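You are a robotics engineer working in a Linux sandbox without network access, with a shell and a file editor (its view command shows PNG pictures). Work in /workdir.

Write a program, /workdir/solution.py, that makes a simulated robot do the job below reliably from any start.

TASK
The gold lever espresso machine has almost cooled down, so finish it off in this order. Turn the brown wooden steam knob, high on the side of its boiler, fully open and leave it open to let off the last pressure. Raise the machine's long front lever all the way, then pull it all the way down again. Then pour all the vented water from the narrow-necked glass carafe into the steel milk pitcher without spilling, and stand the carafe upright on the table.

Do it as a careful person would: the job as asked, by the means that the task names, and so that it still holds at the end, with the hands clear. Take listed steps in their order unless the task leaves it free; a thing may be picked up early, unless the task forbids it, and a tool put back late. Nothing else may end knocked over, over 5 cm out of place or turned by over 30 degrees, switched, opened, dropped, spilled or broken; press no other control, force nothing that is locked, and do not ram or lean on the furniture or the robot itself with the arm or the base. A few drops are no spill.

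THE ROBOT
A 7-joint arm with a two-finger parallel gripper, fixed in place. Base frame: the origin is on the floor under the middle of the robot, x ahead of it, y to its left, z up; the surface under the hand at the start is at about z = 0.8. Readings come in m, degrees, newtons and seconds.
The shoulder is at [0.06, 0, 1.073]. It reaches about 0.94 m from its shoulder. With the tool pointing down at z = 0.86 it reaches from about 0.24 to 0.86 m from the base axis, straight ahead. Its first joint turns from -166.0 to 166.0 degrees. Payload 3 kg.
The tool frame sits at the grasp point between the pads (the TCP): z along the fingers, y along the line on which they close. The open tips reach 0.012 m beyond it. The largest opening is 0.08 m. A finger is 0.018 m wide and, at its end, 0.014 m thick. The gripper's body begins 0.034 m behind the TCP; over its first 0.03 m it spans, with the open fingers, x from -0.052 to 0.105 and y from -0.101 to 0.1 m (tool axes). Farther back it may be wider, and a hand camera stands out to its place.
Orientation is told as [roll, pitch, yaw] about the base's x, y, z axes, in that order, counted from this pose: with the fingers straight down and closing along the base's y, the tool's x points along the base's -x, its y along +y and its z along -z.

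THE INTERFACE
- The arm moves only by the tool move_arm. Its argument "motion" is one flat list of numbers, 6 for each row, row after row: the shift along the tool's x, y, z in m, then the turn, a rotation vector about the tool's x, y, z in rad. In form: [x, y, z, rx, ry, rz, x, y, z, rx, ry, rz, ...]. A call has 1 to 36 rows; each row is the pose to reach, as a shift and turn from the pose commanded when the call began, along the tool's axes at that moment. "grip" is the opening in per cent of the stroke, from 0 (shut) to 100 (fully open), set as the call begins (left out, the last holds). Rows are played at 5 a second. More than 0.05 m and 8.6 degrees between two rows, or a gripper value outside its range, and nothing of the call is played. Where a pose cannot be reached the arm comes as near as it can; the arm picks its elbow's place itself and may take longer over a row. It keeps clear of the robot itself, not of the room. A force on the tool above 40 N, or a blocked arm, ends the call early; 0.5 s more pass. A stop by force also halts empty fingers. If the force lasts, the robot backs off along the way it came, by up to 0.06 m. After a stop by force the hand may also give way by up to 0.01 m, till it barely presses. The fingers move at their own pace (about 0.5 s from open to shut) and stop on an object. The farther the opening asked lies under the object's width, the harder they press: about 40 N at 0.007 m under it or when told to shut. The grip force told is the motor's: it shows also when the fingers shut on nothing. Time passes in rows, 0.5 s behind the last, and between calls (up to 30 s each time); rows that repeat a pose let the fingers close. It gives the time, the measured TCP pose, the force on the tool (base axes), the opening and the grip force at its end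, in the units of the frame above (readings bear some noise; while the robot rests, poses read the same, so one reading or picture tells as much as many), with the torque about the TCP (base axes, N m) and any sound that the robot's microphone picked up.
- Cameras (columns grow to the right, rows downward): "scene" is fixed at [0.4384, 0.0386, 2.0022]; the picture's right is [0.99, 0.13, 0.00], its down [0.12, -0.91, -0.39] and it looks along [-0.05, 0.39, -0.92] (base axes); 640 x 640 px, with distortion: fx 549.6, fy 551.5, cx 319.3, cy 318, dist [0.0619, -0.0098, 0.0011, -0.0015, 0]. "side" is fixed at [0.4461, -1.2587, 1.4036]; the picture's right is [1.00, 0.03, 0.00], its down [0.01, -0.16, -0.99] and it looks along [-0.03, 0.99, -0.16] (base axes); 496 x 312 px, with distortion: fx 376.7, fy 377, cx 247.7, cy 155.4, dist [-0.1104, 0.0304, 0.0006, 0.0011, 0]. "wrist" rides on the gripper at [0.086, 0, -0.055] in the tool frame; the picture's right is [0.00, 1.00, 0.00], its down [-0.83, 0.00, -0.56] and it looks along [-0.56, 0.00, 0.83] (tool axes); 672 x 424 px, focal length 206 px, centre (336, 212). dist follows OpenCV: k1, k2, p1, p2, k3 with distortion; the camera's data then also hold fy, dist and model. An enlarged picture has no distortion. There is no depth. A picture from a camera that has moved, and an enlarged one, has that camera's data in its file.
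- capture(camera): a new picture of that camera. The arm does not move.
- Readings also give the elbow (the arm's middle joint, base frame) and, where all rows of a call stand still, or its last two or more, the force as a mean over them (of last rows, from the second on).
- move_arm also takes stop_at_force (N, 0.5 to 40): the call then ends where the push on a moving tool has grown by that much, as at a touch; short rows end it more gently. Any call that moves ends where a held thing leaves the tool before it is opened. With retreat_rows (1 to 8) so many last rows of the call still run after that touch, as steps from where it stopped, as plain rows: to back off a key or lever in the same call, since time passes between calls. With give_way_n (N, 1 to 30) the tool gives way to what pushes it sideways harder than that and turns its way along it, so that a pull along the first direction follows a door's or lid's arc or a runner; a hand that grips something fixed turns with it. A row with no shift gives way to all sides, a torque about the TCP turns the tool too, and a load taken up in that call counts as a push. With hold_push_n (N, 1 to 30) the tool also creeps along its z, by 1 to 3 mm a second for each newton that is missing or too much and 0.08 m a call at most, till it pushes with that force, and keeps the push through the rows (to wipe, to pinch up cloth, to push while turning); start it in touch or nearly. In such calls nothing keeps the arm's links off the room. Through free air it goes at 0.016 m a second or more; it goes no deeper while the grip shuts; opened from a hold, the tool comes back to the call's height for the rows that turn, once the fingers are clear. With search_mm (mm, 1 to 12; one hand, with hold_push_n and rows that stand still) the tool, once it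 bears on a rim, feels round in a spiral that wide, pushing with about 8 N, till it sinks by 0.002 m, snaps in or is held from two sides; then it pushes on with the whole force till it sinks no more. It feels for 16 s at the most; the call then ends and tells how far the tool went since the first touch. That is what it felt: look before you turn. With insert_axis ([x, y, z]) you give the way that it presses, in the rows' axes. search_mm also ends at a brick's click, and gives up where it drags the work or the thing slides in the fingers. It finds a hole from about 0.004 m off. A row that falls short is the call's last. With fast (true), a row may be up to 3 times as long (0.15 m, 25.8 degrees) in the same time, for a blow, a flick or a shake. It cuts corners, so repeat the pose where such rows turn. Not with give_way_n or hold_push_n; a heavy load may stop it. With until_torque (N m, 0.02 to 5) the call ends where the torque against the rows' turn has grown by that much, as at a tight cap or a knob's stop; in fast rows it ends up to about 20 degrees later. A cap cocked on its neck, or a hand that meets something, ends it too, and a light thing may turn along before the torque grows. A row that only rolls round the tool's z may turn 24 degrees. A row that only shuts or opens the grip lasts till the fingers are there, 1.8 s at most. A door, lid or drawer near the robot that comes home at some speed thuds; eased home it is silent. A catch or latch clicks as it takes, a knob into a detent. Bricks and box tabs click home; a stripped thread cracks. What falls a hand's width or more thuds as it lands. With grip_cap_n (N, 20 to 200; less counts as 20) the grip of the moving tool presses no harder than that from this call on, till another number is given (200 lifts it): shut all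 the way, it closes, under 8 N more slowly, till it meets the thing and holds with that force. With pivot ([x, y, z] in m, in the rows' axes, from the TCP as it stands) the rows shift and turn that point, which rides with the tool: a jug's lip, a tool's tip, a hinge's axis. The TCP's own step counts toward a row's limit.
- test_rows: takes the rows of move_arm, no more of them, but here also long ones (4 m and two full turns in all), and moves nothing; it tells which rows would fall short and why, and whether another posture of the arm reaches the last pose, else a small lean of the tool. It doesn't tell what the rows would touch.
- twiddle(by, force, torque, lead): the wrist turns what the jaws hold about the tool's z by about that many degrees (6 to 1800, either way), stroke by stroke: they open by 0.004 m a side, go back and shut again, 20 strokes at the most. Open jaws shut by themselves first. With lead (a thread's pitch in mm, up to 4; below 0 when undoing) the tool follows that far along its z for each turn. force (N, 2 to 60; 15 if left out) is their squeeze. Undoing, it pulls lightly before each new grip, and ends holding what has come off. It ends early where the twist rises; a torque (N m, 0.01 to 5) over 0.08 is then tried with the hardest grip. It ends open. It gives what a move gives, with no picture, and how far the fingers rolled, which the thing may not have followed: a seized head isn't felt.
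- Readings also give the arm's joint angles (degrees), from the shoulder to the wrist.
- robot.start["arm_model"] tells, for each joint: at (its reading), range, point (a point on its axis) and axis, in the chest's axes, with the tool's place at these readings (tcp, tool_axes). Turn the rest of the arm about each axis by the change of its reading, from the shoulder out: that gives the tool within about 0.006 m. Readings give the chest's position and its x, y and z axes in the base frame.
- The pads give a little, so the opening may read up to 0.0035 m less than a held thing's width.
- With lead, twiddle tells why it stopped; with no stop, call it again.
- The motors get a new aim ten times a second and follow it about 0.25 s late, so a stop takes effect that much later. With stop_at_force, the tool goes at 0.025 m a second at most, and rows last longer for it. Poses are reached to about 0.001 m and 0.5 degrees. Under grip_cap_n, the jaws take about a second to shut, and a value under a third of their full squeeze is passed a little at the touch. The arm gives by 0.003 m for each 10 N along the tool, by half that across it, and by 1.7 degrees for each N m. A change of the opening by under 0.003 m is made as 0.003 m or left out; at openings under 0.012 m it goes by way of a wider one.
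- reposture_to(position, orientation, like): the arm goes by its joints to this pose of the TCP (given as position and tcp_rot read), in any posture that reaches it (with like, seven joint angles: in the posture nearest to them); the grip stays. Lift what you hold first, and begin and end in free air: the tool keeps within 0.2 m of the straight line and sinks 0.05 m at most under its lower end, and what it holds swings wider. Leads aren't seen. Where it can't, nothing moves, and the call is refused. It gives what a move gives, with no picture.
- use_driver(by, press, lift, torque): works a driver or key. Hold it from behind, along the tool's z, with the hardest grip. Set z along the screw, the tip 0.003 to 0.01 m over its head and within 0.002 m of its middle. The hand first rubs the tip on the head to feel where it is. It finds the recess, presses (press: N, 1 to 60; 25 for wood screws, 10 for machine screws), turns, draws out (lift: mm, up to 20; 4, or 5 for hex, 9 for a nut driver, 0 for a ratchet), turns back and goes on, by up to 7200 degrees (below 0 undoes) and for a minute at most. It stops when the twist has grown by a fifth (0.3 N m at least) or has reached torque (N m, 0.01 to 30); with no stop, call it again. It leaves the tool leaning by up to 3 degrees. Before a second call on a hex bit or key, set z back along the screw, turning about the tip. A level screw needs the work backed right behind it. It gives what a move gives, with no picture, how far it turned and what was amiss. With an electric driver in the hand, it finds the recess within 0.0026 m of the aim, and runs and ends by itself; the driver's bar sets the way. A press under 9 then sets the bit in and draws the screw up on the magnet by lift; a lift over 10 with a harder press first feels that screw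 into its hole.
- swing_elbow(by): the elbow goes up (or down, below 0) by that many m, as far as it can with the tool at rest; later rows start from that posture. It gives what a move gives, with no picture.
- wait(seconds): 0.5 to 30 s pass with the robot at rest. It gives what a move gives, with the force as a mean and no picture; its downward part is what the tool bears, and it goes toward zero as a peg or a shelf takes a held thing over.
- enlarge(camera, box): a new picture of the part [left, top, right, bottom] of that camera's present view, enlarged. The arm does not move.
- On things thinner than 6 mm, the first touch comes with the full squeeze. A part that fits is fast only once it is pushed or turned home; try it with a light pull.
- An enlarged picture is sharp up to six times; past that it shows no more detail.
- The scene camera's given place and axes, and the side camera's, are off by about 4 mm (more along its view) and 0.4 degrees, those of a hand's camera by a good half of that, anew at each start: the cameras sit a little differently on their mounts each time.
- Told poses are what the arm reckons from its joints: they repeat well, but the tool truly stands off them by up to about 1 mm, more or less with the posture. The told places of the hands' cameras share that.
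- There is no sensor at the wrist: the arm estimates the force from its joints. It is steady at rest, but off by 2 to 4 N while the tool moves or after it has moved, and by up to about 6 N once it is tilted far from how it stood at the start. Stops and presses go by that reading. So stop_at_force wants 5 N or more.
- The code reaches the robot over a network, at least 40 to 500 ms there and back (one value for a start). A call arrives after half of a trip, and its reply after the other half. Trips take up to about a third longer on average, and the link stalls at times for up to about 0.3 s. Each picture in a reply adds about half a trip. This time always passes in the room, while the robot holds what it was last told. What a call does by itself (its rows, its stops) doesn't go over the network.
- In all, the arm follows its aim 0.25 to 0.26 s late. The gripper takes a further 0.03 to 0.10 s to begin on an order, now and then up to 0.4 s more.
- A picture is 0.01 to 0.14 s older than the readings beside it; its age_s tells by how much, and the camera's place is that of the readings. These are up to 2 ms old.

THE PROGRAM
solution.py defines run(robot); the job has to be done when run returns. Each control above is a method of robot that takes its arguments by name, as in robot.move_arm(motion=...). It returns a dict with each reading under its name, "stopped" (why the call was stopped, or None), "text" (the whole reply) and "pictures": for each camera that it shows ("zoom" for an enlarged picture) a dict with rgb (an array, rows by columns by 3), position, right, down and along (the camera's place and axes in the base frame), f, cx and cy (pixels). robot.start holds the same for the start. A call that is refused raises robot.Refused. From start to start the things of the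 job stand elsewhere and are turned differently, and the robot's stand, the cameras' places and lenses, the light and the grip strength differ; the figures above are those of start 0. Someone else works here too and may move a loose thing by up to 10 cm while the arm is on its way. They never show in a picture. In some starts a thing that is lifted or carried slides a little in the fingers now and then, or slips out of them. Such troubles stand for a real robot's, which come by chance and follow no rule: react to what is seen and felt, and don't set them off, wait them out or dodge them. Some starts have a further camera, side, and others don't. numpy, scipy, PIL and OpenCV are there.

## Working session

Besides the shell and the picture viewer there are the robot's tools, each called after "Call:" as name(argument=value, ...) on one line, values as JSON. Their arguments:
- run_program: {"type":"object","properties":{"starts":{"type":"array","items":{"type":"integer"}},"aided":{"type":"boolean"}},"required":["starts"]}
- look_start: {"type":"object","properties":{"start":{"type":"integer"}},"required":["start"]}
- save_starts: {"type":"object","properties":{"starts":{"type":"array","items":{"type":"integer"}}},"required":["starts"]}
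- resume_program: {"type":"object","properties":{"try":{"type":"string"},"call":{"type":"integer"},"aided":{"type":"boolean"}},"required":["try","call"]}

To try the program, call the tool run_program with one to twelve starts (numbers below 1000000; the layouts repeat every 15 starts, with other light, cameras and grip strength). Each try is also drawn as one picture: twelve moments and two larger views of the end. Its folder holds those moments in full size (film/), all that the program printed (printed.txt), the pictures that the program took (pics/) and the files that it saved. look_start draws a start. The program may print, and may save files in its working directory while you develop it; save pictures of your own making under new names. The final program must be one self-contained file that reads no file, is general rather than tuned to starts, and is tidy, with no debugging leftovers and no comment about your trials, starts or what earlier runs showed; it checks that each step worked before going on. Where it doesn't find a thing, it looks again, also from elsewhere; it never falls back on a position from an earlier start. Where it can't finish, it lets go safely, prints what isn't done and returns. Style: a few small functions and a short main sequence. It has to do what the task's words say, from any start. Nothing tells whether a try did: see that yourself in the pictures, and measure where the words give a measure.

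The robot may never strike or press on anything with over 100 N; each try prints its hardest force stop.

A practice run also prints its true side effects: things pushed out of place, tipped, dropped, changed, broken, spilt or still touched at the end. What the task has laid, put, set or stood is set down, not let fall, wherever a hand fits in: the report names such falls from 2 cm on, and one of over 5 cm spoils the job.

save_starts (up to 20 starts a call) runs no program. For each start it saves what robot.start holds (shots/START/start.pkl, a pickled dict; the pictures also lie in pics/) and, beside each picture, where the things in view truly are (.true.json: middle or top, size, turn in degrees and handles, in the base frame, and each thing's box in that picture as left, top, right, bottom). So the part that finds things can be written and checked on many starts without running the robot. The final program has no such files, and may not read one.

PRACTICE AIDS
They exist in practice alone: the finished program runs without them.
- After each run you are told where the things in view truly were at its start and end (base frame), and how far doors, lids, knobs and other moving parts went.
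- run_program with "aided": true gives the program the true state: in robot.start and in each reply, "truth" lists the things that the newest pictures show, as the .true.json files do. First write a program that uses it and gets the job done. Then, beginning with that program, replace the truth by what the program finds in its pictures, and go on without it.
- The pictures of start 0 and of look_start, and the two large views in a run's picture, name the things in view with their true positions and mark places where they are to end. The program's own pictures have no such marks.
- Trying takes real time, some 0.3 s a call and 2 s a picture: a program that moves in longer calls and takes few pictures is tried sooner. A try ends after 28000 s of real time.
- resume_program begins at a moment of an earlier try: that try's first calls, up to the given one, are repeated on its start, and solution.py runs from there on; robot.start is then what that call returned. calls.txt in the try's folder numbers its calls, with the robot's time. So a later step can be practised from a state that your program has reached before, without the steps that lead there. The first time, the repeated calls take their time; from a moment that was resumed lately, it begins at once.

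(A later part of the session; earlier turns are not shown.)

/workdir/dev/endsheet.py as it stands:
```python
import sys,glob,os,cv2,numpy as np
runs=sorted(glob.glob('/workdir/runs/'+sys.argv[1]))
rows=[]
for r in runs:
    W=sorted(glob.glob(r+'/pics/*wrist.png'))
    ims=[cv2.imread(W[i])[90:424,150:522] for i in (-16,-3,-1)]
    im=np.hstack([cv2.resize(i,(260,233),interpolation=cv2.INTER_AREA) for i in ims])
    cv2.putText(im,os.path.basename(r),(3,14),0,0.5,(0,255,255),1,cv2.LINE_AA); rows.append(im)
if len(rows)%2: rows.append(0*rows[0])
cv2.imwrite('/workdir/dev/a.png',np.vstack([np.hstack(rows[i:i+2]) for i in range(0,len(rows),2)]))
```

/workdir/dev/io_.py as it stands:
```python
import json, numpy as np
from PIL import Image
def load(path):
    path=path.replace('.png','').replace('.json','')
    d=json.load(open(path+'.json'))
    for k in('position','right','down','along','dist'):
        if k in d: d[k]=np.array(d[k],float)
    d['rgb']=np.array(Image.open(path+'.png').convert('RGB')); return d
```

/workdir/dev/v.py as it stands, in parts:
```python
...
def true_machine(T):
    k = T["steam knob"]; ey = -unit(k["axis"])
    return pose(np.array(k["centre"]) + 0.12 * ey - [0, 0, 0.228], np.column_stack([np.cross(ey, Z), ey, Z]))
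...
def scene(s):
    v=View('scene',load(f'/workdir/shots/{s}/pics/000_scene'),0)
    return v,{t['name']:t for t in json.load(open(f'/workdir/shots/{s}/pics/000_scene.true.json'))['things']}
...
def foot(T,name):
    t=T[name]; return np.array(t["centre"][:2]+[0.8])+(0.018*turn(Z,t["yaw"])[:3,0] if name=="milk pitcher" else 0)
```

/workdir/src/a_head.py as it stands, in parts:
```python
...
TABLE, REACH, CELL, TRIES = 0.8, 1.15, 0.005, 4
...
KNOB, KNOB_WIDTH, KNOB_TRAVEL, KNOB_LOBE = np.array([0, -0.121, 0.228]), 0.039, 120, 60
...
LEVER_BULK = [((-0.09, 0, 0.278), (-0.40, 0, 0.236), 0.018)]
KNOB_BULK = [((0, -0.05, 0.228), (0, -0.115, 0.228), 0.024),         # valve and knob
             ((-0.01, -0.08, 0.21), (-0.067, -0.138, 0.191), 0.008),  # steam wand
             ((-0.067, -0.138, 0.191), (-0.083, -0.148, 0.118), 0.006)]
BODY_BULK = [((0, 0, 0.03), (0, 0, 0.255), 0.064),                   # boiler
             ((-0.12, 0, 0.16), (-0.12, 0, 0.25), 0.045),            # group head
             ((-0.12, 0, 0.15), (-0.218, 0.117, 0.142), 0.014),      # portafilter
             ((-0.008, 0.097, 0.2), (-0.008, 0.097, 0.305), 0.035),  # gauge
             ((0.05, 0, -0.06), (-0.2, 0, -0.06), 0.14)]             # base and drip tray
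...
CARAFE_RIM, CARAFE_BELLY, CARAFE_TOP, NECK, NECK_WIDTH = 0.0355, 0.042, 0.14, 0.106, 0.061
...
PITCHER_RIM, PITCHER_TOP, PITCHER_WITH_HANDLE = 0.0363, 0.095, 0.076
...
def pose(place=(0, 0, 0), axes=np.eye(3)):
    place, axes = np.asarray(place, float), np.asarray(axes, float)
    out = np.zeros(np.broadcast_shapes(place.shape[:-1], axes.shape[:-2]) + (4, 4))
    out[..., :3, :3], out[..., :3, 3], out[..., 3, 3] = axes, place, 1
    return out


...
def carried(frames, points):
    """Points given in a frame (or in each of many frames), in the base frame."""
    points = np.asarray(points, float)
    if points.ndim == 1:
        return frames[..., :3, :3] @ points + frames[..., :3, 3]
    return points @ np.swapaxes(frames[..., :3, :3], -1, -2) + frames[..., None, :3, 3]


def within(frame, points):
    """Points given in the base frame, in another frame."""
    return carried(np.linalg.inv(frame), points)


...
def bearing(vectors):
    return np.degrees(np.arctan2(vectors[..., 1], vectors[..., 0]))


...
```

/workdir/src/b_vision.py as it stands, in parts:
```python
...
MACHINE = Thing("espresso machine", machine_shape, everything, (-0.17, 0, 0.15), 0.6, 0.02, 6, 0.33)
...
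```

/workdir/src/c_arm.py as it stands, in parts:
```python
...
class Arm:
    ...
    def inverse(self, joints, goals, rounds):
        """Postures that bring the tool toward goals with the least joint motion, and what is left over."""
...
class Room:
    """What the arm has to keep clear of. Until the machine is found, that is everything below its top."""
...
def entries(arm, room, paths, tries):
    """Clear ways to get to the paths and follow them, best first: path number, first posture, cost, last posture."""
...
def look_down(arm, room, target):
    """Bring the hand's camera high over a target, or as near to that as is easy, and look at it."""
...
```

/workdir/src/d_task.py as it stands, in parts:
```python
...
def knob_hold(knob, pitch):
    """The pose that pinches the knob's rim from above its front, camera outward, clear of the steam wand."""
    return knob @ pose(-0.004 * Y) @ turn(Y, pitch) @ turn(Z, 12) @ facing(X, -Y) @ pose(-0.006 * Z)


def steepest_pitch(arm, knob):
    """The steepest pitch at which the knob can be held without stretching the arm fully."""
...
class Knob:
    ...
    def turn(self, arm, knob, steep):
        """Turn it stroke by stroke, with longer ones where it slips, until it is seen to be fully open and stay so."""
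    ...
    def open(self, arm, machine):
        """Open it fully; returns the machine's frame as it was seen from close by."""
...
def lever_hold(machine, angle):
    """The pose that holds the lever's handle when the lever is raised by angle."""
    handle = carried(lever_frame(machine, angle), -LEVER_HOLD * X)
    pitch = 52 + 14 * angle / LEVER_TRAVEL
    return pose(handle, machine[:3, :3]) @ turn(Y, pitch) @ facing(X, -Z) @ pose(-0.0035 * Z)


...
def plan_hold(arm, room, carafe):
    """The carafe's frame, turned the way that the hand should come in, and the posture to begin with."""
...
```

Call:
run_program(starts=[129,130,131,132,133,134,135,136,137,138,139,140], aided=false)

```text
start 129: the program ran to its end; ended at 354 s after 194 calls; force stops 0; side effects: none; picture: runs/036_start129/film.png
truly, at the start (base frame, m): steam knob middle [0.636, 0.707, 1.028], turned to 0.0 degrees (shut 0.0, open 120.0); brew lever middle [0.337, 0.578, 1.048], turned to -0.0 degrees (shut 0.0, open 62.0); glass carafe middle [0.174, 0.269, 0.871], turned -98.0 degrees; milk pitcher middle [0.586, 0.487, 0.847], turned 131.0 degrees; wooden table top [0.812, 0.176, 0.8], turned -45.0 degrees
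truly, at the end (base frame, m): steam knob middle [0.636, 0.708, 1.028], turned to 120.0 degrees (shut 0.0, open 120.0); brew lever middle [0.338, 0.577, 1.048], turned to -0.0 degrees (shut 0.0, open 62.0); glass carafe middle [0.171, 0.271, 0.871], turned -105.0 degrees; milk pitcher middle [0.586, 0.487, 0.847], turned 131.0 degrees; wooden table top [0.812, 0.176, 0.8], turned -45.0 degrees; espresso cup middle [0.375, 0.319, 0.828], turned -135.0 degrees; espresso cup middle [0.322, 0.394, 0.828], turned 155.0 degrees
truly, parts that move: steam knob turns from 0 (shut) to 120 (open) degrees: 0 at the start, 0 to 120 on the way, 120 at the end; brew lever turns from 0 (shut) to 62 (open) degrees: -0 at the start, -0 to 62 on the way, -0 at the end; piston rod slides from 0 (shut) to 36 (open) mm: -0 at the start, -0 to 33.5 on the way, -0 at the end; gauge needle turns from 0 (shut) to 270 (open) degrees: 7.5 at the start, 7.5 to 7.5 on the way, 7.5 at the end; steam wand turns from 0 (shut) to 55 (open) degrees: -0 at the start, -0 to -0 on the way, -0 at the end; boiler switch turns from 0 (shut) to 50 (open) degrees: -0 at the start, -0 to -0 on the way, -0 at the end; dial turns from 0 (shut) to 355 (open) degrees: 0 at the start, 0 to 0 on the way, 0 at the end; basket box lid turns from 0 (shut) to 150 (open) degrees: -0 at the start, -0 to -0 on the way, -0 at the end

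start 130: the program ran to its end; ended at 322 s after 199 calls; force stops 0; side effects: none; picture: runs/036_start130/film.png
truly, at the start (base frame, m): steam knob middle [0.707, -0.636, 1.028], turned to 0.0 degrees (shut 0.0, open 120.0); brew lever middle [0.578, -0.337, 1.048], turned to -0.0 degrees (shut 0.0, open 62.0); glass carafe middle [0.056, -0.424, 0.871], turned 124.0 degrees; milk pitcher middle [0.469, -0.725, 0.847], turned -113.0 degrees; wooden table top [0.176, -0.812, 0.8], turned -135.0 degrees
truly, at the end (base frame, m): steam knob middle [0.707, -0.637, 1.028], turned to 120.0 degrees (shut 0.0, open 120.0); brew lever middle [0.577, -0.338, 1.048], turned to 0.1 degrees (shut 0.0, open 62.0); glass carafe middle [0.056, -0.421, 0.871], turned 127.0 degrees; milk pitcher middle [0.469, -0.725, 0.847], turned -113.0 degrees; wooden table top [0.176, -0.812, 0.8], turned -135.0 degrees
truly, parts that move: steam knob turns from 0 (shut) to 120 (open) degrees: 0 at the start, 0 to 120 on the way, 120 at the end; brew lever turns from 0 (shut) to 62 (open) degrees: -0 at the start, -0 to 62 on the way, 0.1 at the end; piston rod slides from 0 (shut) to 36 (open) mm: -0 at the start, -0 to 33.5 on the way, 0 at the end; gauge needle turns from 0 (shut) to 270 (open) degrees: 7.5 at the start, 7.5 to 7.5 on the way, 7.5 at the end; steam wand turns from 0 (shut) to 55 (open) degrees: -0 at the start, -0 to -0 on the way, -0 at the end; dial turns from 0 (shut) to 355 (open) degrees: 0 at the start, 0 to 0 on the way, 0 at the end; basket box lid turns from 0 (shut) to 150 (open) degrees: -0 at the start, -0 to -0 on the way, -0 at the end

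start 131: the program ran to its end; ended at 357 s after 210 calls; force stops 0; side effects: none; picture: runs/036_start131/film.png
truly, at the start (base frame, m): steam knob middle [0.636, 0.707, 1.028], turned to 0.0 degrees (shut 0.0, open 120.0); brew lever middle [0.337, 0.578, 1.048], turned to -0.0 degrees (shut 0.0, open 62.0); glass carafe middle [0.23, 0.361, 0.871], turned 173.0 degrees; milk pitcher middle [0.719, 0.454, 0.847], turned 100.0 degrees; wooden table top [0.812, 0.176, 0.8], turned -45.0 degrees
truly, at the end (base frame, m): steam knob middle [0.637, 0.707, 1.028], turned to 120.0 degrees (shut 0.0, open 120.0); brew lever middle [0.338, 0.577, 1.048], turned to -0.0 degrees (shut 0.0, open 62.0); glass carafe middle [0.231, 0.36, 0.871], turned 173.0 degrees; milk pitcher middle [0.719, 0.454, 0.847], turned 100.0 degrees; wooden table top [0.812, 0.176, 0.8], turned -45.0 degrees; espresso cup middle [0.346, 0.418, 0.828], turned 155.0 degrees; measuring jug middle [0.184, 0.651, 0.872], turned -33.0 degrees
truly, parts that move: steam knob turns from 0 (shut) to 120 (open) degrees: 0 at the start, 0 to 120 on the way, 120 at the end; brew lever turns from 0 (shut) to 62 (open) degrees: -0 at the start, -0 to 62 on the way, -0 at the end; piston rod slides from 0 (shut) to 36 (open) mm: -0 at the start, -0 to 33.5 on the way, -0 at the end; steam wand turns from 0 (shut) to 55 (open) degrees: -0 at the start, -0 to -0 on the way, -0 at the end; gauge needle turns from 0 (shut) to 270 (open) degrees: 7.5 at the start, 6.4 to 7.5 on the way, 6.4 at the end; dial turns from 0 (shut) to 355 (open) degrees: 0 at the start, 0 to 0 on the way, 0 at the end; basket box lid turns from 0 (shut) to 150 (open) degrees: -0 at the start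, -0 to -0 on the way, -0 at the end

start 132: the program ran to its end; ended at 306 s after 205 calls; force stops 0; side effects: none; picture: runs/036_start132/film.png
truly, at the start (base frame, m): steam knob middle [0.672, 0.672, 1.028], turned to 0.0 degrees (shut 0.0, open 120.0); brew lever middle [0.373, 0.542, 1.048], turned to -0.0 degrees (shut 0.0, open 62.0); glass carafe middle [0.581, 0.246, 0.871], turned 129.0 degrees; milk pitcher middle [0.726, 0.439, 0.847], turned 26.0 degrees; wooden table top [0.848, 0.141, 0.8], turned -45.0 degrees
truly, at the end (base frame, m): steam knob middle [0.672, 0.672, 1.028], turned to 120.0 degrees (shut 0.0, open 120.0); brew lever middle [0.374, 0.542, 1.048], turned to -0.0 degrees (shut 0.0, open 62.0); glass carafe middle [0.581, 0.248, 0.871], turned 129.0 degrees; milk pitcher middle [0.726, 0.439, 0.847], turned 26.0 degrees; wooden table top [0.848, 0.141, 0.8], turned -45.0 degrees; basket box lid middle [0.726, 0.247, 0.864], turned to -0.0 degrees (shut 0.0, open 150.0); basket box middle [0.726, 0.251, 0.832], turned 177.0 degrees; espresso cup middle [0.503, 0.376, 0.828], turned -135.0 degrees
truly, parts that move: steam knob turns from 0 (shut) to 120 (open) degrees: 0 at the start, 0 to 120 on the way, 120 at the end; brew lever turns from 0 (shut) to 62 (open) degrees: -0 at the start, -0 to 62 on the way, -0 at the end; piston rod slides from 0 (shut) to 36 (open) mm: -0 at the start, -0 to 33.5 on the way, -0 at the end; gauge needle turns from 0 (shut) to 270 (open) degrees: 7.8 at the start, 7.8 to 7.8 on the way, 7.8 at the end; steam wand turns from 0 (shut) to 55 (open) degrees: -0 at the start, -0 to -0 on the way, -0 at the end; boiler switch turns from 0 (shut) to 50 (open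) degrees: -0 at the start, -0 to -0 on the way, -0 at the end; dial turns from 0 (shut) to 355 (open) degrees: 0 at the start, 0 to 0 on the way, 0 at the end; basket box lid turns from 0 (shut) to 150 (open) degrees: -0 at the start, -0 to -0 on the way, -0 at the end

start 133: the program ran to its end; ended at 295 s after 194 calls; force stops 0; side effects: none; picture: runs/036_start133/film.png
truly, at the start (base frame, m): steam knob middle [0.672, 0.672, 1.028], turned to 0.0 degrees (shut 0.0, open 120.0); brew lever middle [0.373, 0.542, 1.048], turned to -0.0 degrees (shut 0.0, open 62.0); glass carafe middle [0.361, 0.064, 0.871], turned 143.0 degrees; milk pitcher middle [0.55, 0.263, 0.847], turned 68.0 degrees; wooden table top [0.848, 0.141, 0.8], turned -45.0 degrees
truly, at the end (base frame, m): steam knob middle [0.673, 0.672, 1.028], turned to 120.0 degrees (shut 0.0, open 120.0); brew lever middle [0.375, 0.541, 1.048], turned to 0.0 degrees (shut 0.0, open 62.0); glass carafe middle [0.36, 0.066, 0.871], turned 143.0 degrees; milk pitcher middle [0.55, 0.263, 0.847], turned 68.0 degrees; wooden table top [0.848, 0.141, 0.8], turned -45.0 degrees; basket box lid middle [0.635, 0.155, 0.864], turned to -0.0 degrees (shut 0.0, open 150.0)
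truly, parts that move: steam knob turns from 0 (shut) to 120 (open) degrees: 0 at the start, 0 to 120 on the way, 120 at the end; brew lever turns from 0 (shut) to 62 (open) degrees: -0 at the start, -0 to 62 on the way, 0 at the end; piston rod slides from 0 (shut) to 36 (open) mm: -0 at the start, -0 to 33.5 on the way, 0 at the end; gauge needle turns from 0 (shut) to 270 (open) degrees: 7.5 at the start, 7.5 to 7.5 on the way, 7.5 at the end; steam wand turns from 0 (shut) to 55 (open) degrees: -0 at the start, -0 to -0 on the way, -0 at the end; boiler switch turns from 0 (shut) to 50 (open) degrees: -0 at the start, -0 to -0 on the way, -0 at the end; dial turns from 0 (shut) to 355 (open) degrees: 0 at the start, 0 to 0 on the way, 0 at the end; basket box lid turns from 0 (shut) to 150 (open) degrees: -0 at the start, -0 to -0 on the way, -0 at the end

start 134: the program ran to its end; ended at 313 s after 194 calls; force stops 0; side effects: none; picture: runs/036_start134/film.png
truly, at the start (base frame, m): steam knob middle [0.672, 0.672, 1.028], turned to 0.0 degrees (shut 0.0, open 120.0); brew lever middle [0.373, 0.542, 1.048], turned to -0.0 degrees (shut 0.0, open 62.0); glass carafe middle [0.491, 0.193, 0.871], turned 91.0 degrees; milk pitcher middle [0.652, 0.537, 0.847], turned 150.0 degrees; wooden table top [0.848, 0.141, 0.8], turned -45.0 degrees
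truly, at the end (base frame, m): steam knob middle [0.672, 0.672, 1.028], turned to 120.0 degrees (shut 0.0, open 120.0); brew lever middle [0.373, 0.542, 1.048], turned to 0.0 degrees (shut 0.0, open 62.0); glass carafe middle [0.492, 0.193, 0.871], turned 96.0 degrees; milk pitcher middle [0.652, 0.537, 0.847], turned 151.0 degrees; wooden table top [0.848, 0.141, 0.8], turned -45.0 degrees; basket box lid middle [0.657, 0.249, 0.864], turned to -0.0 degrees (shut 0.0, open 150.0); basket box middle [0.658, 0.253, 0.832], turned 177.0 degrees
truly, parts that move: steam knob turns from 0 (shut) to 120 (open) degrees: 0 at the start, 0 to 120 on the way, 120 at the end; brew lever turns from 0 (shut) to 62 (open) degrees: -0 at the start, -0 to 62 on the way, 0 at the end; piston rod slides from 0 (shut) to 36 (open) mm: -0 at the start, -0 to 33.5 on the way, 0 at the end; gauge needle turns from 0 (shut) to 270 (open) degrees: 7.5 at the start, 6.4 to 7.5 on the way, 6.4 at the end; steam wand turns from 0 (shut) to 55 (open) degrees: -0 at the start, -0 to -0 on the way, -0 at the end; boiler switch turns from 0 (shut) to 50 (open) degrees: -0 at the start, -0 to -0 on the way, -0 at the end; dial turns from 0 (shut) to 355 (open) degrees: 0 at the start, 0 to 0 on the way, 0 at the end; basket box lid turns from 0 (shut) to 150 (open) degrees: -0 at the start, -0 to -0 on the way, -0 at the end

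start 135: the program ran to its end; ended at 338 s after 206 calls; force stops 0; side effects: none; picture: runs/036_start135/film.png
truly, at the start (base frame, m): steam knob middle [0.636, 0.707, 1.028], turned to 0.0 degrees (shut 0.0, open 120.0); brew lever middle [0.337, 0.578, 1.048], turned to -0.0 degrees (shut 0.0, open 62.0); glass carafe middle [0.342, 0.166, 0.871], turned -41.0 degrees; milk pitcher middle [0.593, 0.491, 0.847], turned -101.0 degrees; wooden table top [0.812, 0.176, 0.8], turned -45.0 degrees
truly, at the end (base frame, m): steam knob middle [0.638, 0.708, 1.028], turned to 120.0 degrees (shut 0.0, open 120.0); brew lever middle [0.34, 0.575, 1.048], turned to -0.0 degrees (shut 0.0, open 62.0); glass carafe middle [0.343, 0.164, 0.871], turned -41.0 degrees; milk pitcher middle [0.593, 0.491, 0.847], turned -101.0 degrees; wooden table top [0.812, 0.176, 0.8], turned -45.0 degrees; espresso cup middle [0.4, 0.344, 0.828], turned -135.0 degrees; espresso cup middle [0.347, 0.418, 0.828], turned 155.0 degrees
truly, parts that move: steam knob turns from 0 (shut) to 120 (open) degrees: 0 at the start, 0 to 120 on the way, 120 at the end; brew lever turns from 0 (shut) to 62 (open) degrees: -0 at the start, -0 to 62 on the way, -0 at the end; piston rod slides from 0 (shut) to 36 (open) mm: -0 at the start, -0 to 33.5 on the way, -0 at the end; steam wand turns from 0 (shut) to 55 (open) degrees: -0 at the start, -0 to -0 on the way, -0 at the end; gauge needle turns from 0 (shut) to 270 (open) degrees: 7.5 at the start, 6.4 to 7.5 on the way, 6.4 at the end; boiler switch turns from 0 (shut) to 50 (open) degrees: -0 at the start, -0 to -0 on the way, -0 at the end; dial turns from 0 (shut) to 355 (open) degrees: 0 at the start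, 0 to 0 on the way, 0 at the end; basket box lid turns from 0 (shut) to 150 (open) degrees: -0 at the start, -0 to -0 on the way, -0 at the end

start 136: the program ran to its end; ended at 296 s after 199 calls; force stops 0; side effects: none; picture: runs/036_start136/film.png
truly, at the start (base frame, m): steam knob middle [0.636, 0.707, 1.028], turned to 0.0 degrees (shut 0.0, open 120.0); brew lever middle [0.337, 0.578, 1.048], turned to -0.0 degrees (shut 0.0, open 62.0); glass carafe middle [0.348, 0.091, 0.871], turned 16.0 degrees; milk pitcher middle [0.587, 0.491, 0.847], turned -56.0 degrees; wooden table top [0.812, 0.176, 0.8], turned -45.0 degrees
truly, at the end (base frame, m): steam knob middle [0.637, 0.707, 1.028], turned to 120.0 degrees (shut 0.0, open 120.0); brew lever middle [0.337, 0.577, 1.048], turned to 0.0 degrees (shut 0.0, open 62.0); glass carafe middle [0.347, 0.092, 0.871], turned 16.0 degrees; milk pitcher middle [0.587, 0.491, 0.847], turned -56.0 degrees; wooden table top [0.812, 0.176, 0.8], turned -45.0 degrees; basket box lid middle [0.562, 0.153, 0.864], turned to -0.0 degrees (shut 0.0, open 150.0); basket box middle [0.562, 0.158, 0.832], turned 177.0 degrees
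truly, parts that move: steam knob turns from 0 (shut) to 120 (open) degrees: 0 at the start, 0 to 120 on the way, 120 at the end; brew lever turns from 0 (shut) to 62 (open) degrees: -0 at the start, -0 to 62 on the way, 0 at the end; piston rod slides from 0 (shut) to 36 (open) mm: -0 at the start, -0 to 33.5 on the way, 0 at the end; gauge needle turns from 0 (shut) to 270 (open) degrees: 7.5 at the start, 7.5 to 7.5 on the way, 7.5 at the end; steam wand turns from 0 (shut) to 55 (open) degrees: -0 at the start, -0 to -0 on the way, -0 at the end; boiler switch turns from 0 (shut) to 50 (open) degrees: -0 at the start, -0 to -0 on the way, -0 at the end; dial turns from 0 (shut) to 355 (open) degrees: 0 at the start, 0 to 0 on the way, 0 at the end; basket box lid turns from 0 (shut) to 150 (open) degrees: -0 at the start, -0 to -0 on the way, -0 at the end

start 137: the program ran to its end; ended at 322 s after 200 calls; force stops 0; side effects: none; picture: runs/036_start137/film.png
truly, at the start (base frame, m): steam knob middle [0.636, 0.707, 1.028], turned to 0.0 degrees (shut 0.0, open 120.0); brew lever middle [0.337, 0.578, 1.048], turned to -0.0 degrees (shut 0.0, open 62.0); glass carafe middle [0.351, 0.096, 0.871], turned -45.0 degrees; milk pitcher middle [0.546, 0.45, 0.847], turned -23.0 degrees; wooden table top [0.812, 0.176, 0.8], turned -45.0 degrees
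truly, at the end (base frame, m): steam knob middle [0.637, 0.707, 1.028], turned to 120.0 degrees (shut 0.0, open 120.0); brew lever middle [0.338, 0.577, 1.048], turned to -0.0 degrees (shut 0.0, open 62.0); glass carafe middle [0.351, 0.097, 0.871], turned -46.0 degrees; milk pitcher middle [0.546, 0.45, 0.847], turned -23.0 degrees; wooden table top [0.812, 0.176, 0.8], turned -45.0 degrees; basket box lid middle [0.547, 0.138, 0.864], turned to -0.0 degrees (shut 0.0, open 150.0); basket box middle [0.547, 0.143, 0.832], turned 177.0 degrees
truly, parts that move: steam knob turns from 0 (shut) to 120 (open) degrees: 0 at the start, 0 to 120 on the way, 120 at the end; brew lever turns from 0 (shut) to 62 (open) degrees: -0 at the start, -0 to 62 on the way, -0 at the end; piston rod slides from 0 (shut) to 36 (open) mm: -0 at the start, -0 to 33.5 on the way, -0 at the end; gauge needle turns from 0 (shut) to 270 (open) degrees: 7.5 at the start, 7.5 to 7.5 on the way, 7.5 at the end; steam wand turns from 0 (shut) to 55 (open) degrees: -0 at the start, -0 to -0 on the way, -0 at the end; boiler switch turns from 0 (shut) to 50 (open) degrees: -0 at the start, -0 to -0 on the way, -0 at the end; dial turns from 0 (shut) to 355 (open) degrees: 0 at the start, 0 to 0 on the way, 0 at the end; basket box lid turns from 0 (shut) to 150 (open) degrees: -0 at the start, -0 to -0 on the way, -0 at the end

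start 138: the program ran to its end; ended at 327 s after 200 calls; force stops 0; side effects: none; picture: runs/036_start138/film.png
truly, at the start (base frame, m): steam knob middle [0.672, 0.672, 1.028], turned to 0.0 degrees (shut 0.0, open 120.0); brew lever middle [0.373, 0.542, 1.048], turned to -0.0 degrees (shut 0.0, open 62.0); glass carafe middle [0.373, 0.1, 0.871], turned 10.0 degrees; milk pitcher middle [0.688, 0.356, 0.847], turned 106.0 degrees; wooden table top [0.848, 0.141, 0.8], turned -45.0 degrees
truly, at the end (base frame, m): steam knob middle [0.672, 0.672, 1.028], turned to 120.0 degrees (shut 0.0, open 120.0); brew lever middle [0.373, 0.542, 1.048], turned to 0.0 degrees (shut 0.0, open 62.0); glass carafe middle [0.372, 0.101, 0.871], turned 9.0 degrees; milk pitcher middle [0.688, 0.356, 0.847], turned 106.0 degrees; wooden table top [0.848, 0.141, 0.8], turned -45.0 degrees; basket box lid middle [0.595, 0.116, 0.864], turned to -0.0 degrees (shut 0.0, open 150.0); basket box middle [0.595, 0.12, 0.832], turned 177.0 degrees; espresso cup middle [0.373, 0.245, 0.828], turned -135.0 degrees
truly, parts that move: steam knob turns from 0 (shut) to 120 (open) degrees: 0 at the start, 0 to 120 on the way, 120 at the end; brew lever turns from 0 (shut) to 62 (open) degrees: -0 at the start, -0 to 62 on the way, 0 at the end; piston rod slides from 0 (shut) to 36 (open) mm: -0 at the start, -0 to 33.5 on the way, 0 at the end; gauge needle turns from 0 (shut) to 270 (open) degrees: 7.5 at the start, 6.7 to 7.5 on the way, 6.7 at the end; steam wand turns from 0 (shut) to 55 (open) degrees: -0 at the start, -0 to -0 on the way, -0 at the end; boiler switch turns from 0 (shut) to 50 (open) degrees: -0 at the start, -0 to -0 on the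 way, -0 at the end; dial turns from 0 (shut) to 355 (open) degrees: 0 at the start, 0 to 0 on the way, 0 at the end; basket box lid turns from 0 (shut) to 150 (open) degrees: -0 at the start, -0 to -0 on the way, -0 at the end

start 139: the program ran to its end; ended at 265 s after 207 calls; force stops 0; side effects: none; picture: runs/036_start139/film.png
truly, at the start (base frame, m): steam knob middle [0.95, 0.05, 1.028], turned to 0.0 degrees (shut 0.0, open 120.0); brew lever middle [0.647, 0.17, 1.048], turned to -0.0 degrees (shut 0.0, open 62.0); glass carafe middle [0.431, -0.152, 0.871], turned 86.0 degrees; milk pitcher middle [0.602, 0.024, 0.847], turned -168.0 degrees; wooden table top [0.699, -0.45, 0.8], turned -90.0 degrees
truly, at the end (base frame, m): steam knob middle [0.951, 0.05, 1.028], turned to 120.0 degrees (shut 0.0, open 120.0); brew lever middle [0.647, 0.169, 1.048], turned to -0.0 degrees (shut 0.0, open 62.0); glass carafe middle [0.427, -0.152, 0.871], turned 87.0 degrees; milk pitcher middle [0.602, 0.024, 0.847], turned -168.0 degrees; wooden table top [0.699, -0.45, 0.8], turned -90.0 degrees; basket box lid middle [0.501, -0.289, 0.864], turned to -0.0 degrees (shut 0.0, open 150.0); basket box middle [0.504, -0.286, 0.832], turned 131.0 degrees; espresso cup middle [0.435, -0.04, 0.828], turned 180.0 degrees; espresso cup middle [0.45, 0.05, 0.828], turned 110.0 degrees
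truly, parts that move: steam knob turns from 0 (shut) to 120 (open) degrees: 0 at the start, 0 to 120 on the way, 120 at the end; brew lever turns from 0 (shut) to 62 (open) degrees: -0 at the start, -0 to 62 on the way, -0 at the end; piston rod slides from 0 (shut) to 36 (open) mm: -0 at the start, -0 to 33.5 on the way, -0 at the end; gauge needle turns from 0 (shut) to 270 (open) degrees: 7.5 at the start, 0.3 to 7.5 on the way, 0.3 at the end; steam wand turns from 0 (shut) to 55 (open) degrees: -0 at the start, -0 to -0 on the way, -0 at the end; boiler switch turns from 0 (shut) to 50 (open) degrees: -0 at the start, -0 to -0 on the way, -0 at the end; dial turns from 0 (shut) to 355 (open) degrees: 0 at the start, 0 to 0 on the way, 0 at the end; basket box lid turns from 0 (shut) to 150 (open) degrees: -0 at the start, -0 to -0 on the way, -0 at the end

start 140: the program ran to its end; ended at 293 s after 205 calls; force stops 0; side effects: none; picture: runs/036_start140/film.png
truly, at the start (base frame, m): steam knob middle [0.707, 0.636, 1.028], turned to 0.0 degrees (shut 0.0, open 120.0); brew lever middle [0.408, 0.507, 1.048], turned to -0.0 degrees (shut 0.0, open 62.0); glass carafe middle [0.464, 0.106, 0.871], turned 104.0 degrees; milk pitcher middle [0.719, 0.535, 0.847], turned -164.0 degrees; wooden table top [0.883, 0.105, 0.8], turned -45.0 degrees
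truly, at the end (base frame, m): steam knob middle [0.707, 0.636, 1.028], turned to 120.0 degrees (shut 0.0, open 120.0); brew lever middle [0.408, 0.507, 1.048], turned to -0.0 degrees (shut 0.0, open 62.0); glass carafe middle [0.462, 0.106, 0.871], turned 104.0 degrees; milk pitcher middle [0.719, 0.535, 0.847], turned -164.0 degrees; wooden table top [0.883, 0.105, 0.8], turned -45.0 degrees; basket box lid middle [0.682, 0.132, 0.864], turned to -0.0 degrees (shut 0.0, open 150.0); basket box middle [0.682, 0.136, 0.832], turned 177.0 degrees; espresso cup middle [0.46, 0.262, 0.828], turned -135.0 degrees
truly, parts that move: steam knob turns from 0 (shut) to 120 (open) degrees: 0 at the start, 0 to 120 on the way, 120 at the end; brew lever turns from 0 (shut) to 62 (open) degrees: -0 at the start, -0 to 62 on the way, -0 at the end; piston rod slides from 0 (shut) to 36 (open) mm: -0 at the start, -0 to 33.5 on the way, -0 at the end; gauge needle turns from 0 (shut) to 270 (open) degrees: 7.5 at the start, 7.5 to 7.5 on the way, 7.5 at the end; steam wand turns from 0 (shut) to 55 (open) degrees: -0 at the start, -0 to -0 on the way, -0 at the end; boiler switch turns from 0 (shut) to 50 (open) degrees: -0 at the start, -0 to -0 on the way, -0 at the end; dial turns from 0 (shut) to 355 (open) degrees: 0 at the start, 0 to 0 on the way, 0 at the end; basket box lid turns from 0 (shut) to 150 (open) degrees: -0 at the start, -0 to -0 on the way, -0 at the end
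```

```bash
cd /workdir; cat runs/036_*/printed.txt; python dev/endsheet.py '036_*'; cat > dev/t9.py <<'EOF'
exec(open('/workdir/dev/v.py').read())
np.set_printoptions(precision=3)
Ms,Cs,Ps=[],[],[]
for s in range(15):
    _,T=scene(s); m=true_machine(T); Ms.append(m)
    try:
        Cs.append(within(m,foot(T,'glass carafe'))); Ps.append(within(m,foot(T,'milk pitcher')))
        print(s,'robot in machine frame',within(m,np.zeros(3))[:2],round(float(bearing(m[:3,0]))),'carafe',Cs[-1][:2],'pitcher',Ps[-1][:2],'dist',np.linalg.norm(foot(T,'glass carafe')[:2]).round(2),np.linalg.norm(foot(T,'milk pitcher')[:2]).round(2))
    except KeyError as e: print(s,e)
pickle.dump((Ms,Cs,Ps),open('/workdir/dev/layouts.pkl','wb'))
EOF
python dev/t9.py
```

```text
0 robot in machine frame [-0.95 -0.17] 45 carafe [-0.59  -0.295] pitcher [-0.198 -0.252] dist 0.38 0.76
1 robot in machine frame [-0.95 -0.17] 45 carafe [-0.639 -0.352] pitcher [-0.191 -0.256] dist 0.36 0.76
2 robot in machine frame [-0.95 -0.17] 45 carafe [-0.634 -0.351] pitcher [-0.239 -0.255] dist 0.36 0.72
3 robot in machine frame [-0.95 -0.12] 45 carafe [-0.616 -0.313] pitcher [-0.203 -0.339] dist 0.39 0.78
4 robot in machine frame [-0.95 -0.17] 0 carafe [-0.519 -0.322] pitcher [-0.366 -0.15 ] dist 0.46 0.58
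5 robot in machine frame [-0.95 -0.07] 45 carafe [-0.547 -0.323] pitcher [-0.079 -0.191] dist 0.48 0.88
6 robot in machine frame [-0.9  -0.12] 0 carafe [-0.538 -0.48 ] pitcher [-0.3   -0.314] dist 0.51 0.63
7 robot in machine frame [-0.95 -0.17] 45 carafe [-0.428 -0.316] pitcher [-0.086 -0.406] dist 0.54 0.89
8 robot in machine frame [-0.95 -0.22] -45 carafe [-0.612 -0.327] pitcher [-0.182 -0.338] dist 0.35 0.78
9 robot in machine frame [-0.95 -0.17] 45 carafe [-0.636 -0.103] pitcher [-0.19  -0.222] dist 0.32 0.76
10 robot in machine frame [-0.95 -0.17] -45 carafe [-0.61 -0.43] pitcher [-0.098 -0.368] dist 0.43 0.87
11 robot in machine frame [-0.95 -0.17] 45 carafe [-0.532 -0.078] pitcher [-0.11  -0.343] dist 0.43 0.86
12 robot in machine frame [-0.95 -0.12] 45 carafe [-0.366 -0.357] pitcher [-0.11  -0.329] dist 0.63 0.87
13 robot in machine frame [-0.95 -0.12] 45 carafe [-0.65 -0.33] pitcher [-0.359 -0.316] dist 0.37 0.62
14 robot in machine frame [-0.95 -0.12] 45 carafe [-0.467 -0.331] pitcher [-0.114 -0.184] dist 0.53 0.84
```

View /workdir/dev/a.png

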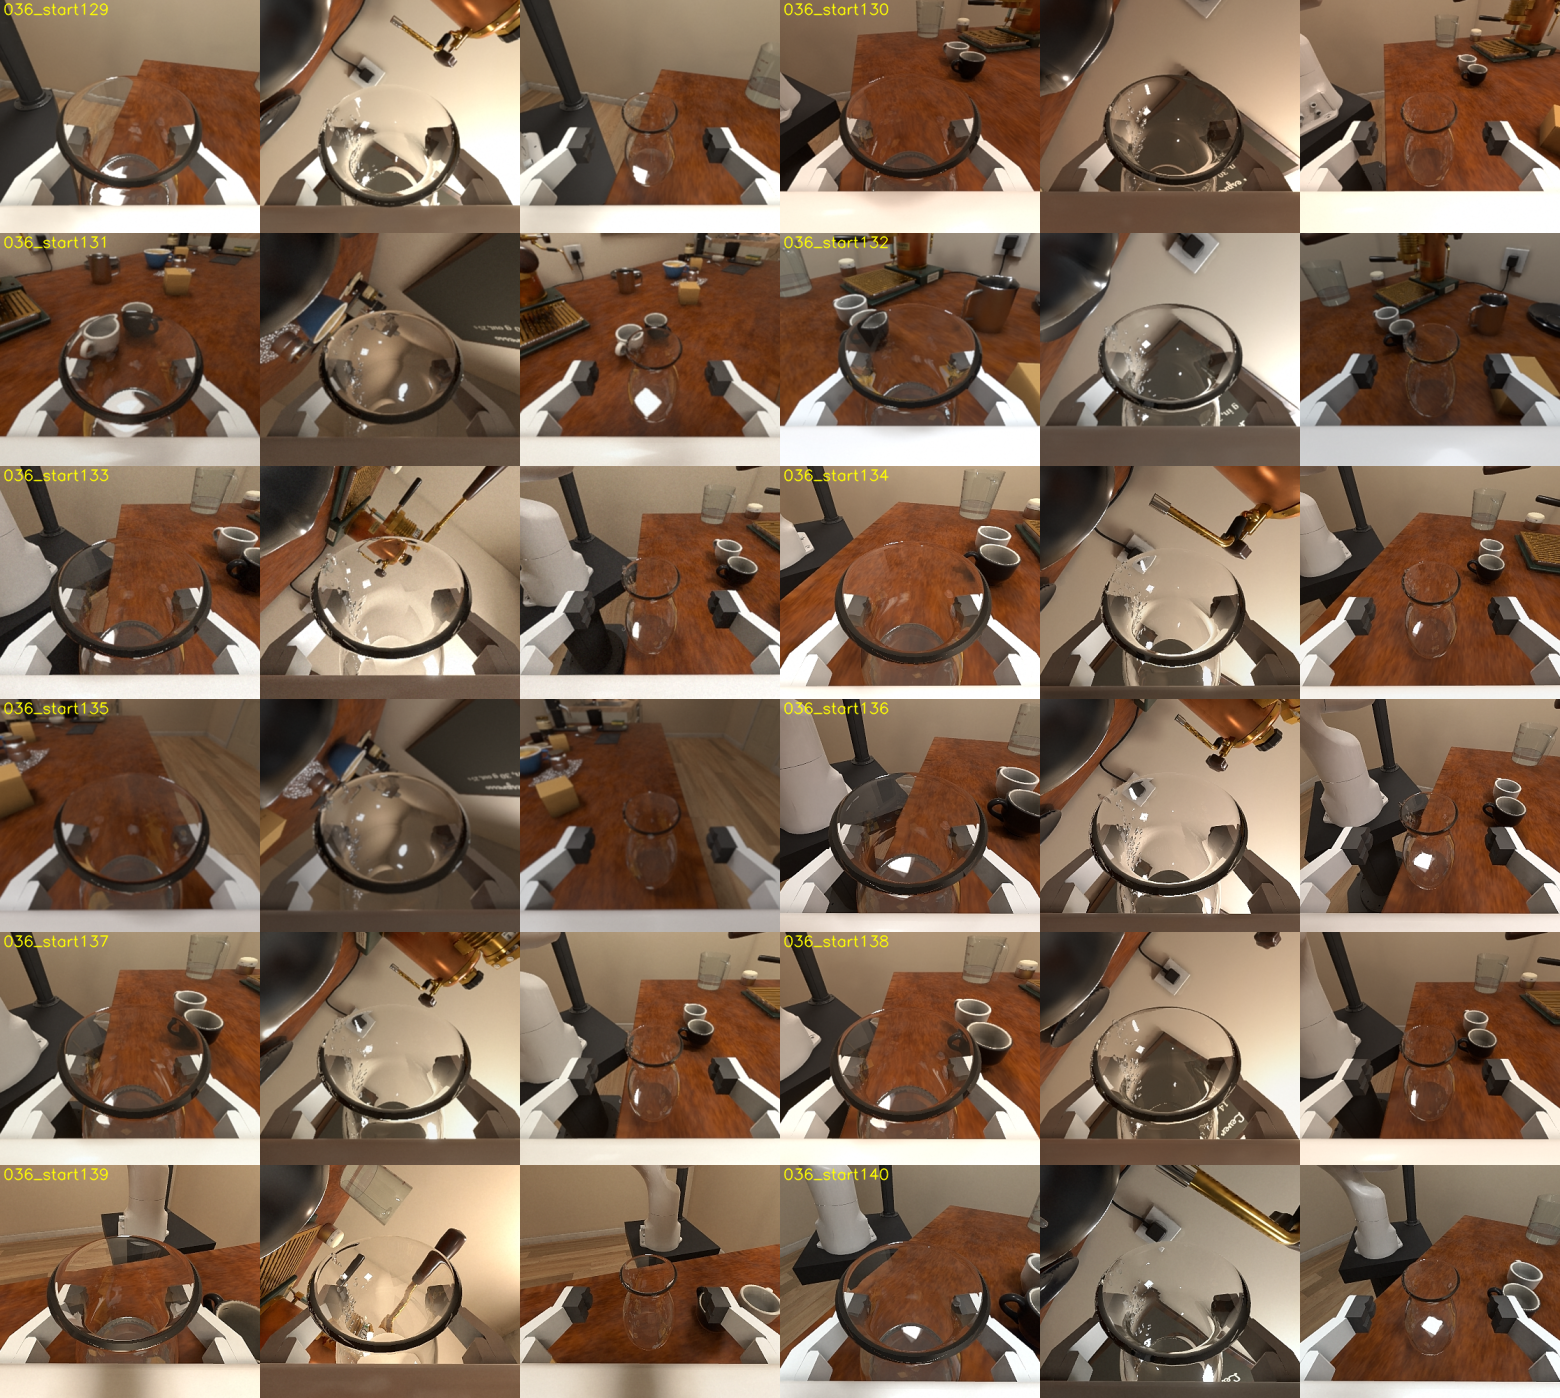

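```bash
cd /workdir; cat > dev/t10.py <<'EOF'
exec(open('/workdir/dev/v.py').read())
np.set_printoptions(precision=3)
Ms,Cs,Ps=pickle.load(open('/workdir/dev/layouts.pkl','rb'))
class R: start=pickle.load(open('/workdir/shots/0/start.pkl','rb'))
class Fake(Arm):
    def swing(self,goal): self.q=goal
    def joints(self): return self.q
    def play(self,*a,**k): pass
rng=np.random.default_rng(int(sys.argv[1])); bad=0; N=int(sys.argv[2])
cups=[(-0.425,-0.21),(-0.41,-0.12)]
for i in range(N):
    yaw=rng.choice([45,45,0,-45]); rx=rng.choice([-0.95,-0.95,-0.95,-0.9]); ry=rng.choice([-0.07,-0.12,-0.17,-0.17,-0.22])
    m=turn(Z,yaw)@pose((-rx,-ry,TABLE))
    while True:
        c=Cs[rng.integers(15)]+[*rng.uniform(-.05,.05,2),0]; p=Ps[rng.integers(15)]+[*rng.uniform(-.05,.05,2),0]
        if c[0]>-0.655 and np.linalg.norm(c-p)>0.17 and p[1]<(-0.175 if p[0]>-0.3 else -0.14) and np.linalg.norm(carried(m,p)[:2])<0.91: break
    arm=Fake(R); arm.q=np.radians(R.start['joint angles']); step='look'
    try:
        look=Fake.look; Fake.look=lambda s:None
        look_down(arm,Room(None),carried(m,MACHINE.middle)); step='knob'
        knob=m@pose(KNOB); steep=steepest_pitch(arm,knob)
        way=[knob_hold(knob,steep)@pose(-b*Z) for b in (0.2,0.15,0.1,0.05,0)]
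        arm.q=entries(arm,Room(m,BODY_BULK+LEVER_BULK),np.array([way+[knob_hold(knob,steep-13)]]),60)[1][0]; step='lever'
        way=[lever_hold(m,0)@pose(-b*Z) for b in (0.16,0.12,0.08,0.04)]+[lever_hold(m,a) for a in np.linspace(0,64,9)]
        arm.q=entries(arm,Room(m,BODY_BULK+KNOB_BULK),np.array([way]),60)[1][0]; step='looks'
        arm.q=arm.inverse(arm.q[None],(pose(0.1*Z)@way[2])[None],10)[0][0]
        room=Room(m); look_down(arm,room,carried(m,p)+PITCHER_TOP*Z); room.pitcher=pose(carried(m,p)); look_down(arm,room,carried(m,c)+CARAFE_TOP*Z); step='pour'
        plan_hold(arm,room,pose(carried(m,c)))
    except Trouble as t:
        bad+=1; print(i,step,t,yaw,rx,ry,'steep',steep,'c',c[:2],'p',p[:2],'dist',np.linalg.norm(carried(m,c)[:2]).round(2),np.linalg.norm(carried(m,p)[:2]).round(2),flush=True)
print('bad',bad,'of',N)
EOF
export OMP_NUM_THREADS=1 OPENBLAS_NUM_THREADS=1; (timeout 560 python dev/t10.py 1 90 > dev/o1.txt 2>&1 &) ; time timeout 560 python dev/t10.py 2 90; sleep 10; cat dev/o1.txt
```

```text
bad 0 of 90
bad 0 of 90
real	2m3.185s
user	2m1.807s
sys	0m0.747s
```

```bash
cd /workdir && cmp solution.py old/clean_v2.py && echo same && wc -l solution.py && grep -nE "open\(|pickle|np\.load|imread|imwrite|truth|DEBUG|TODO" solution.py; python -m py_compile solution.py && echo compiled; ls
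```

```text
same
948 solution.py
675:    def open(self, arm, machine):
compiled
__pycache__
build.sh
data
dev
old
pics
runs
shots
solution.py
src
start0
```

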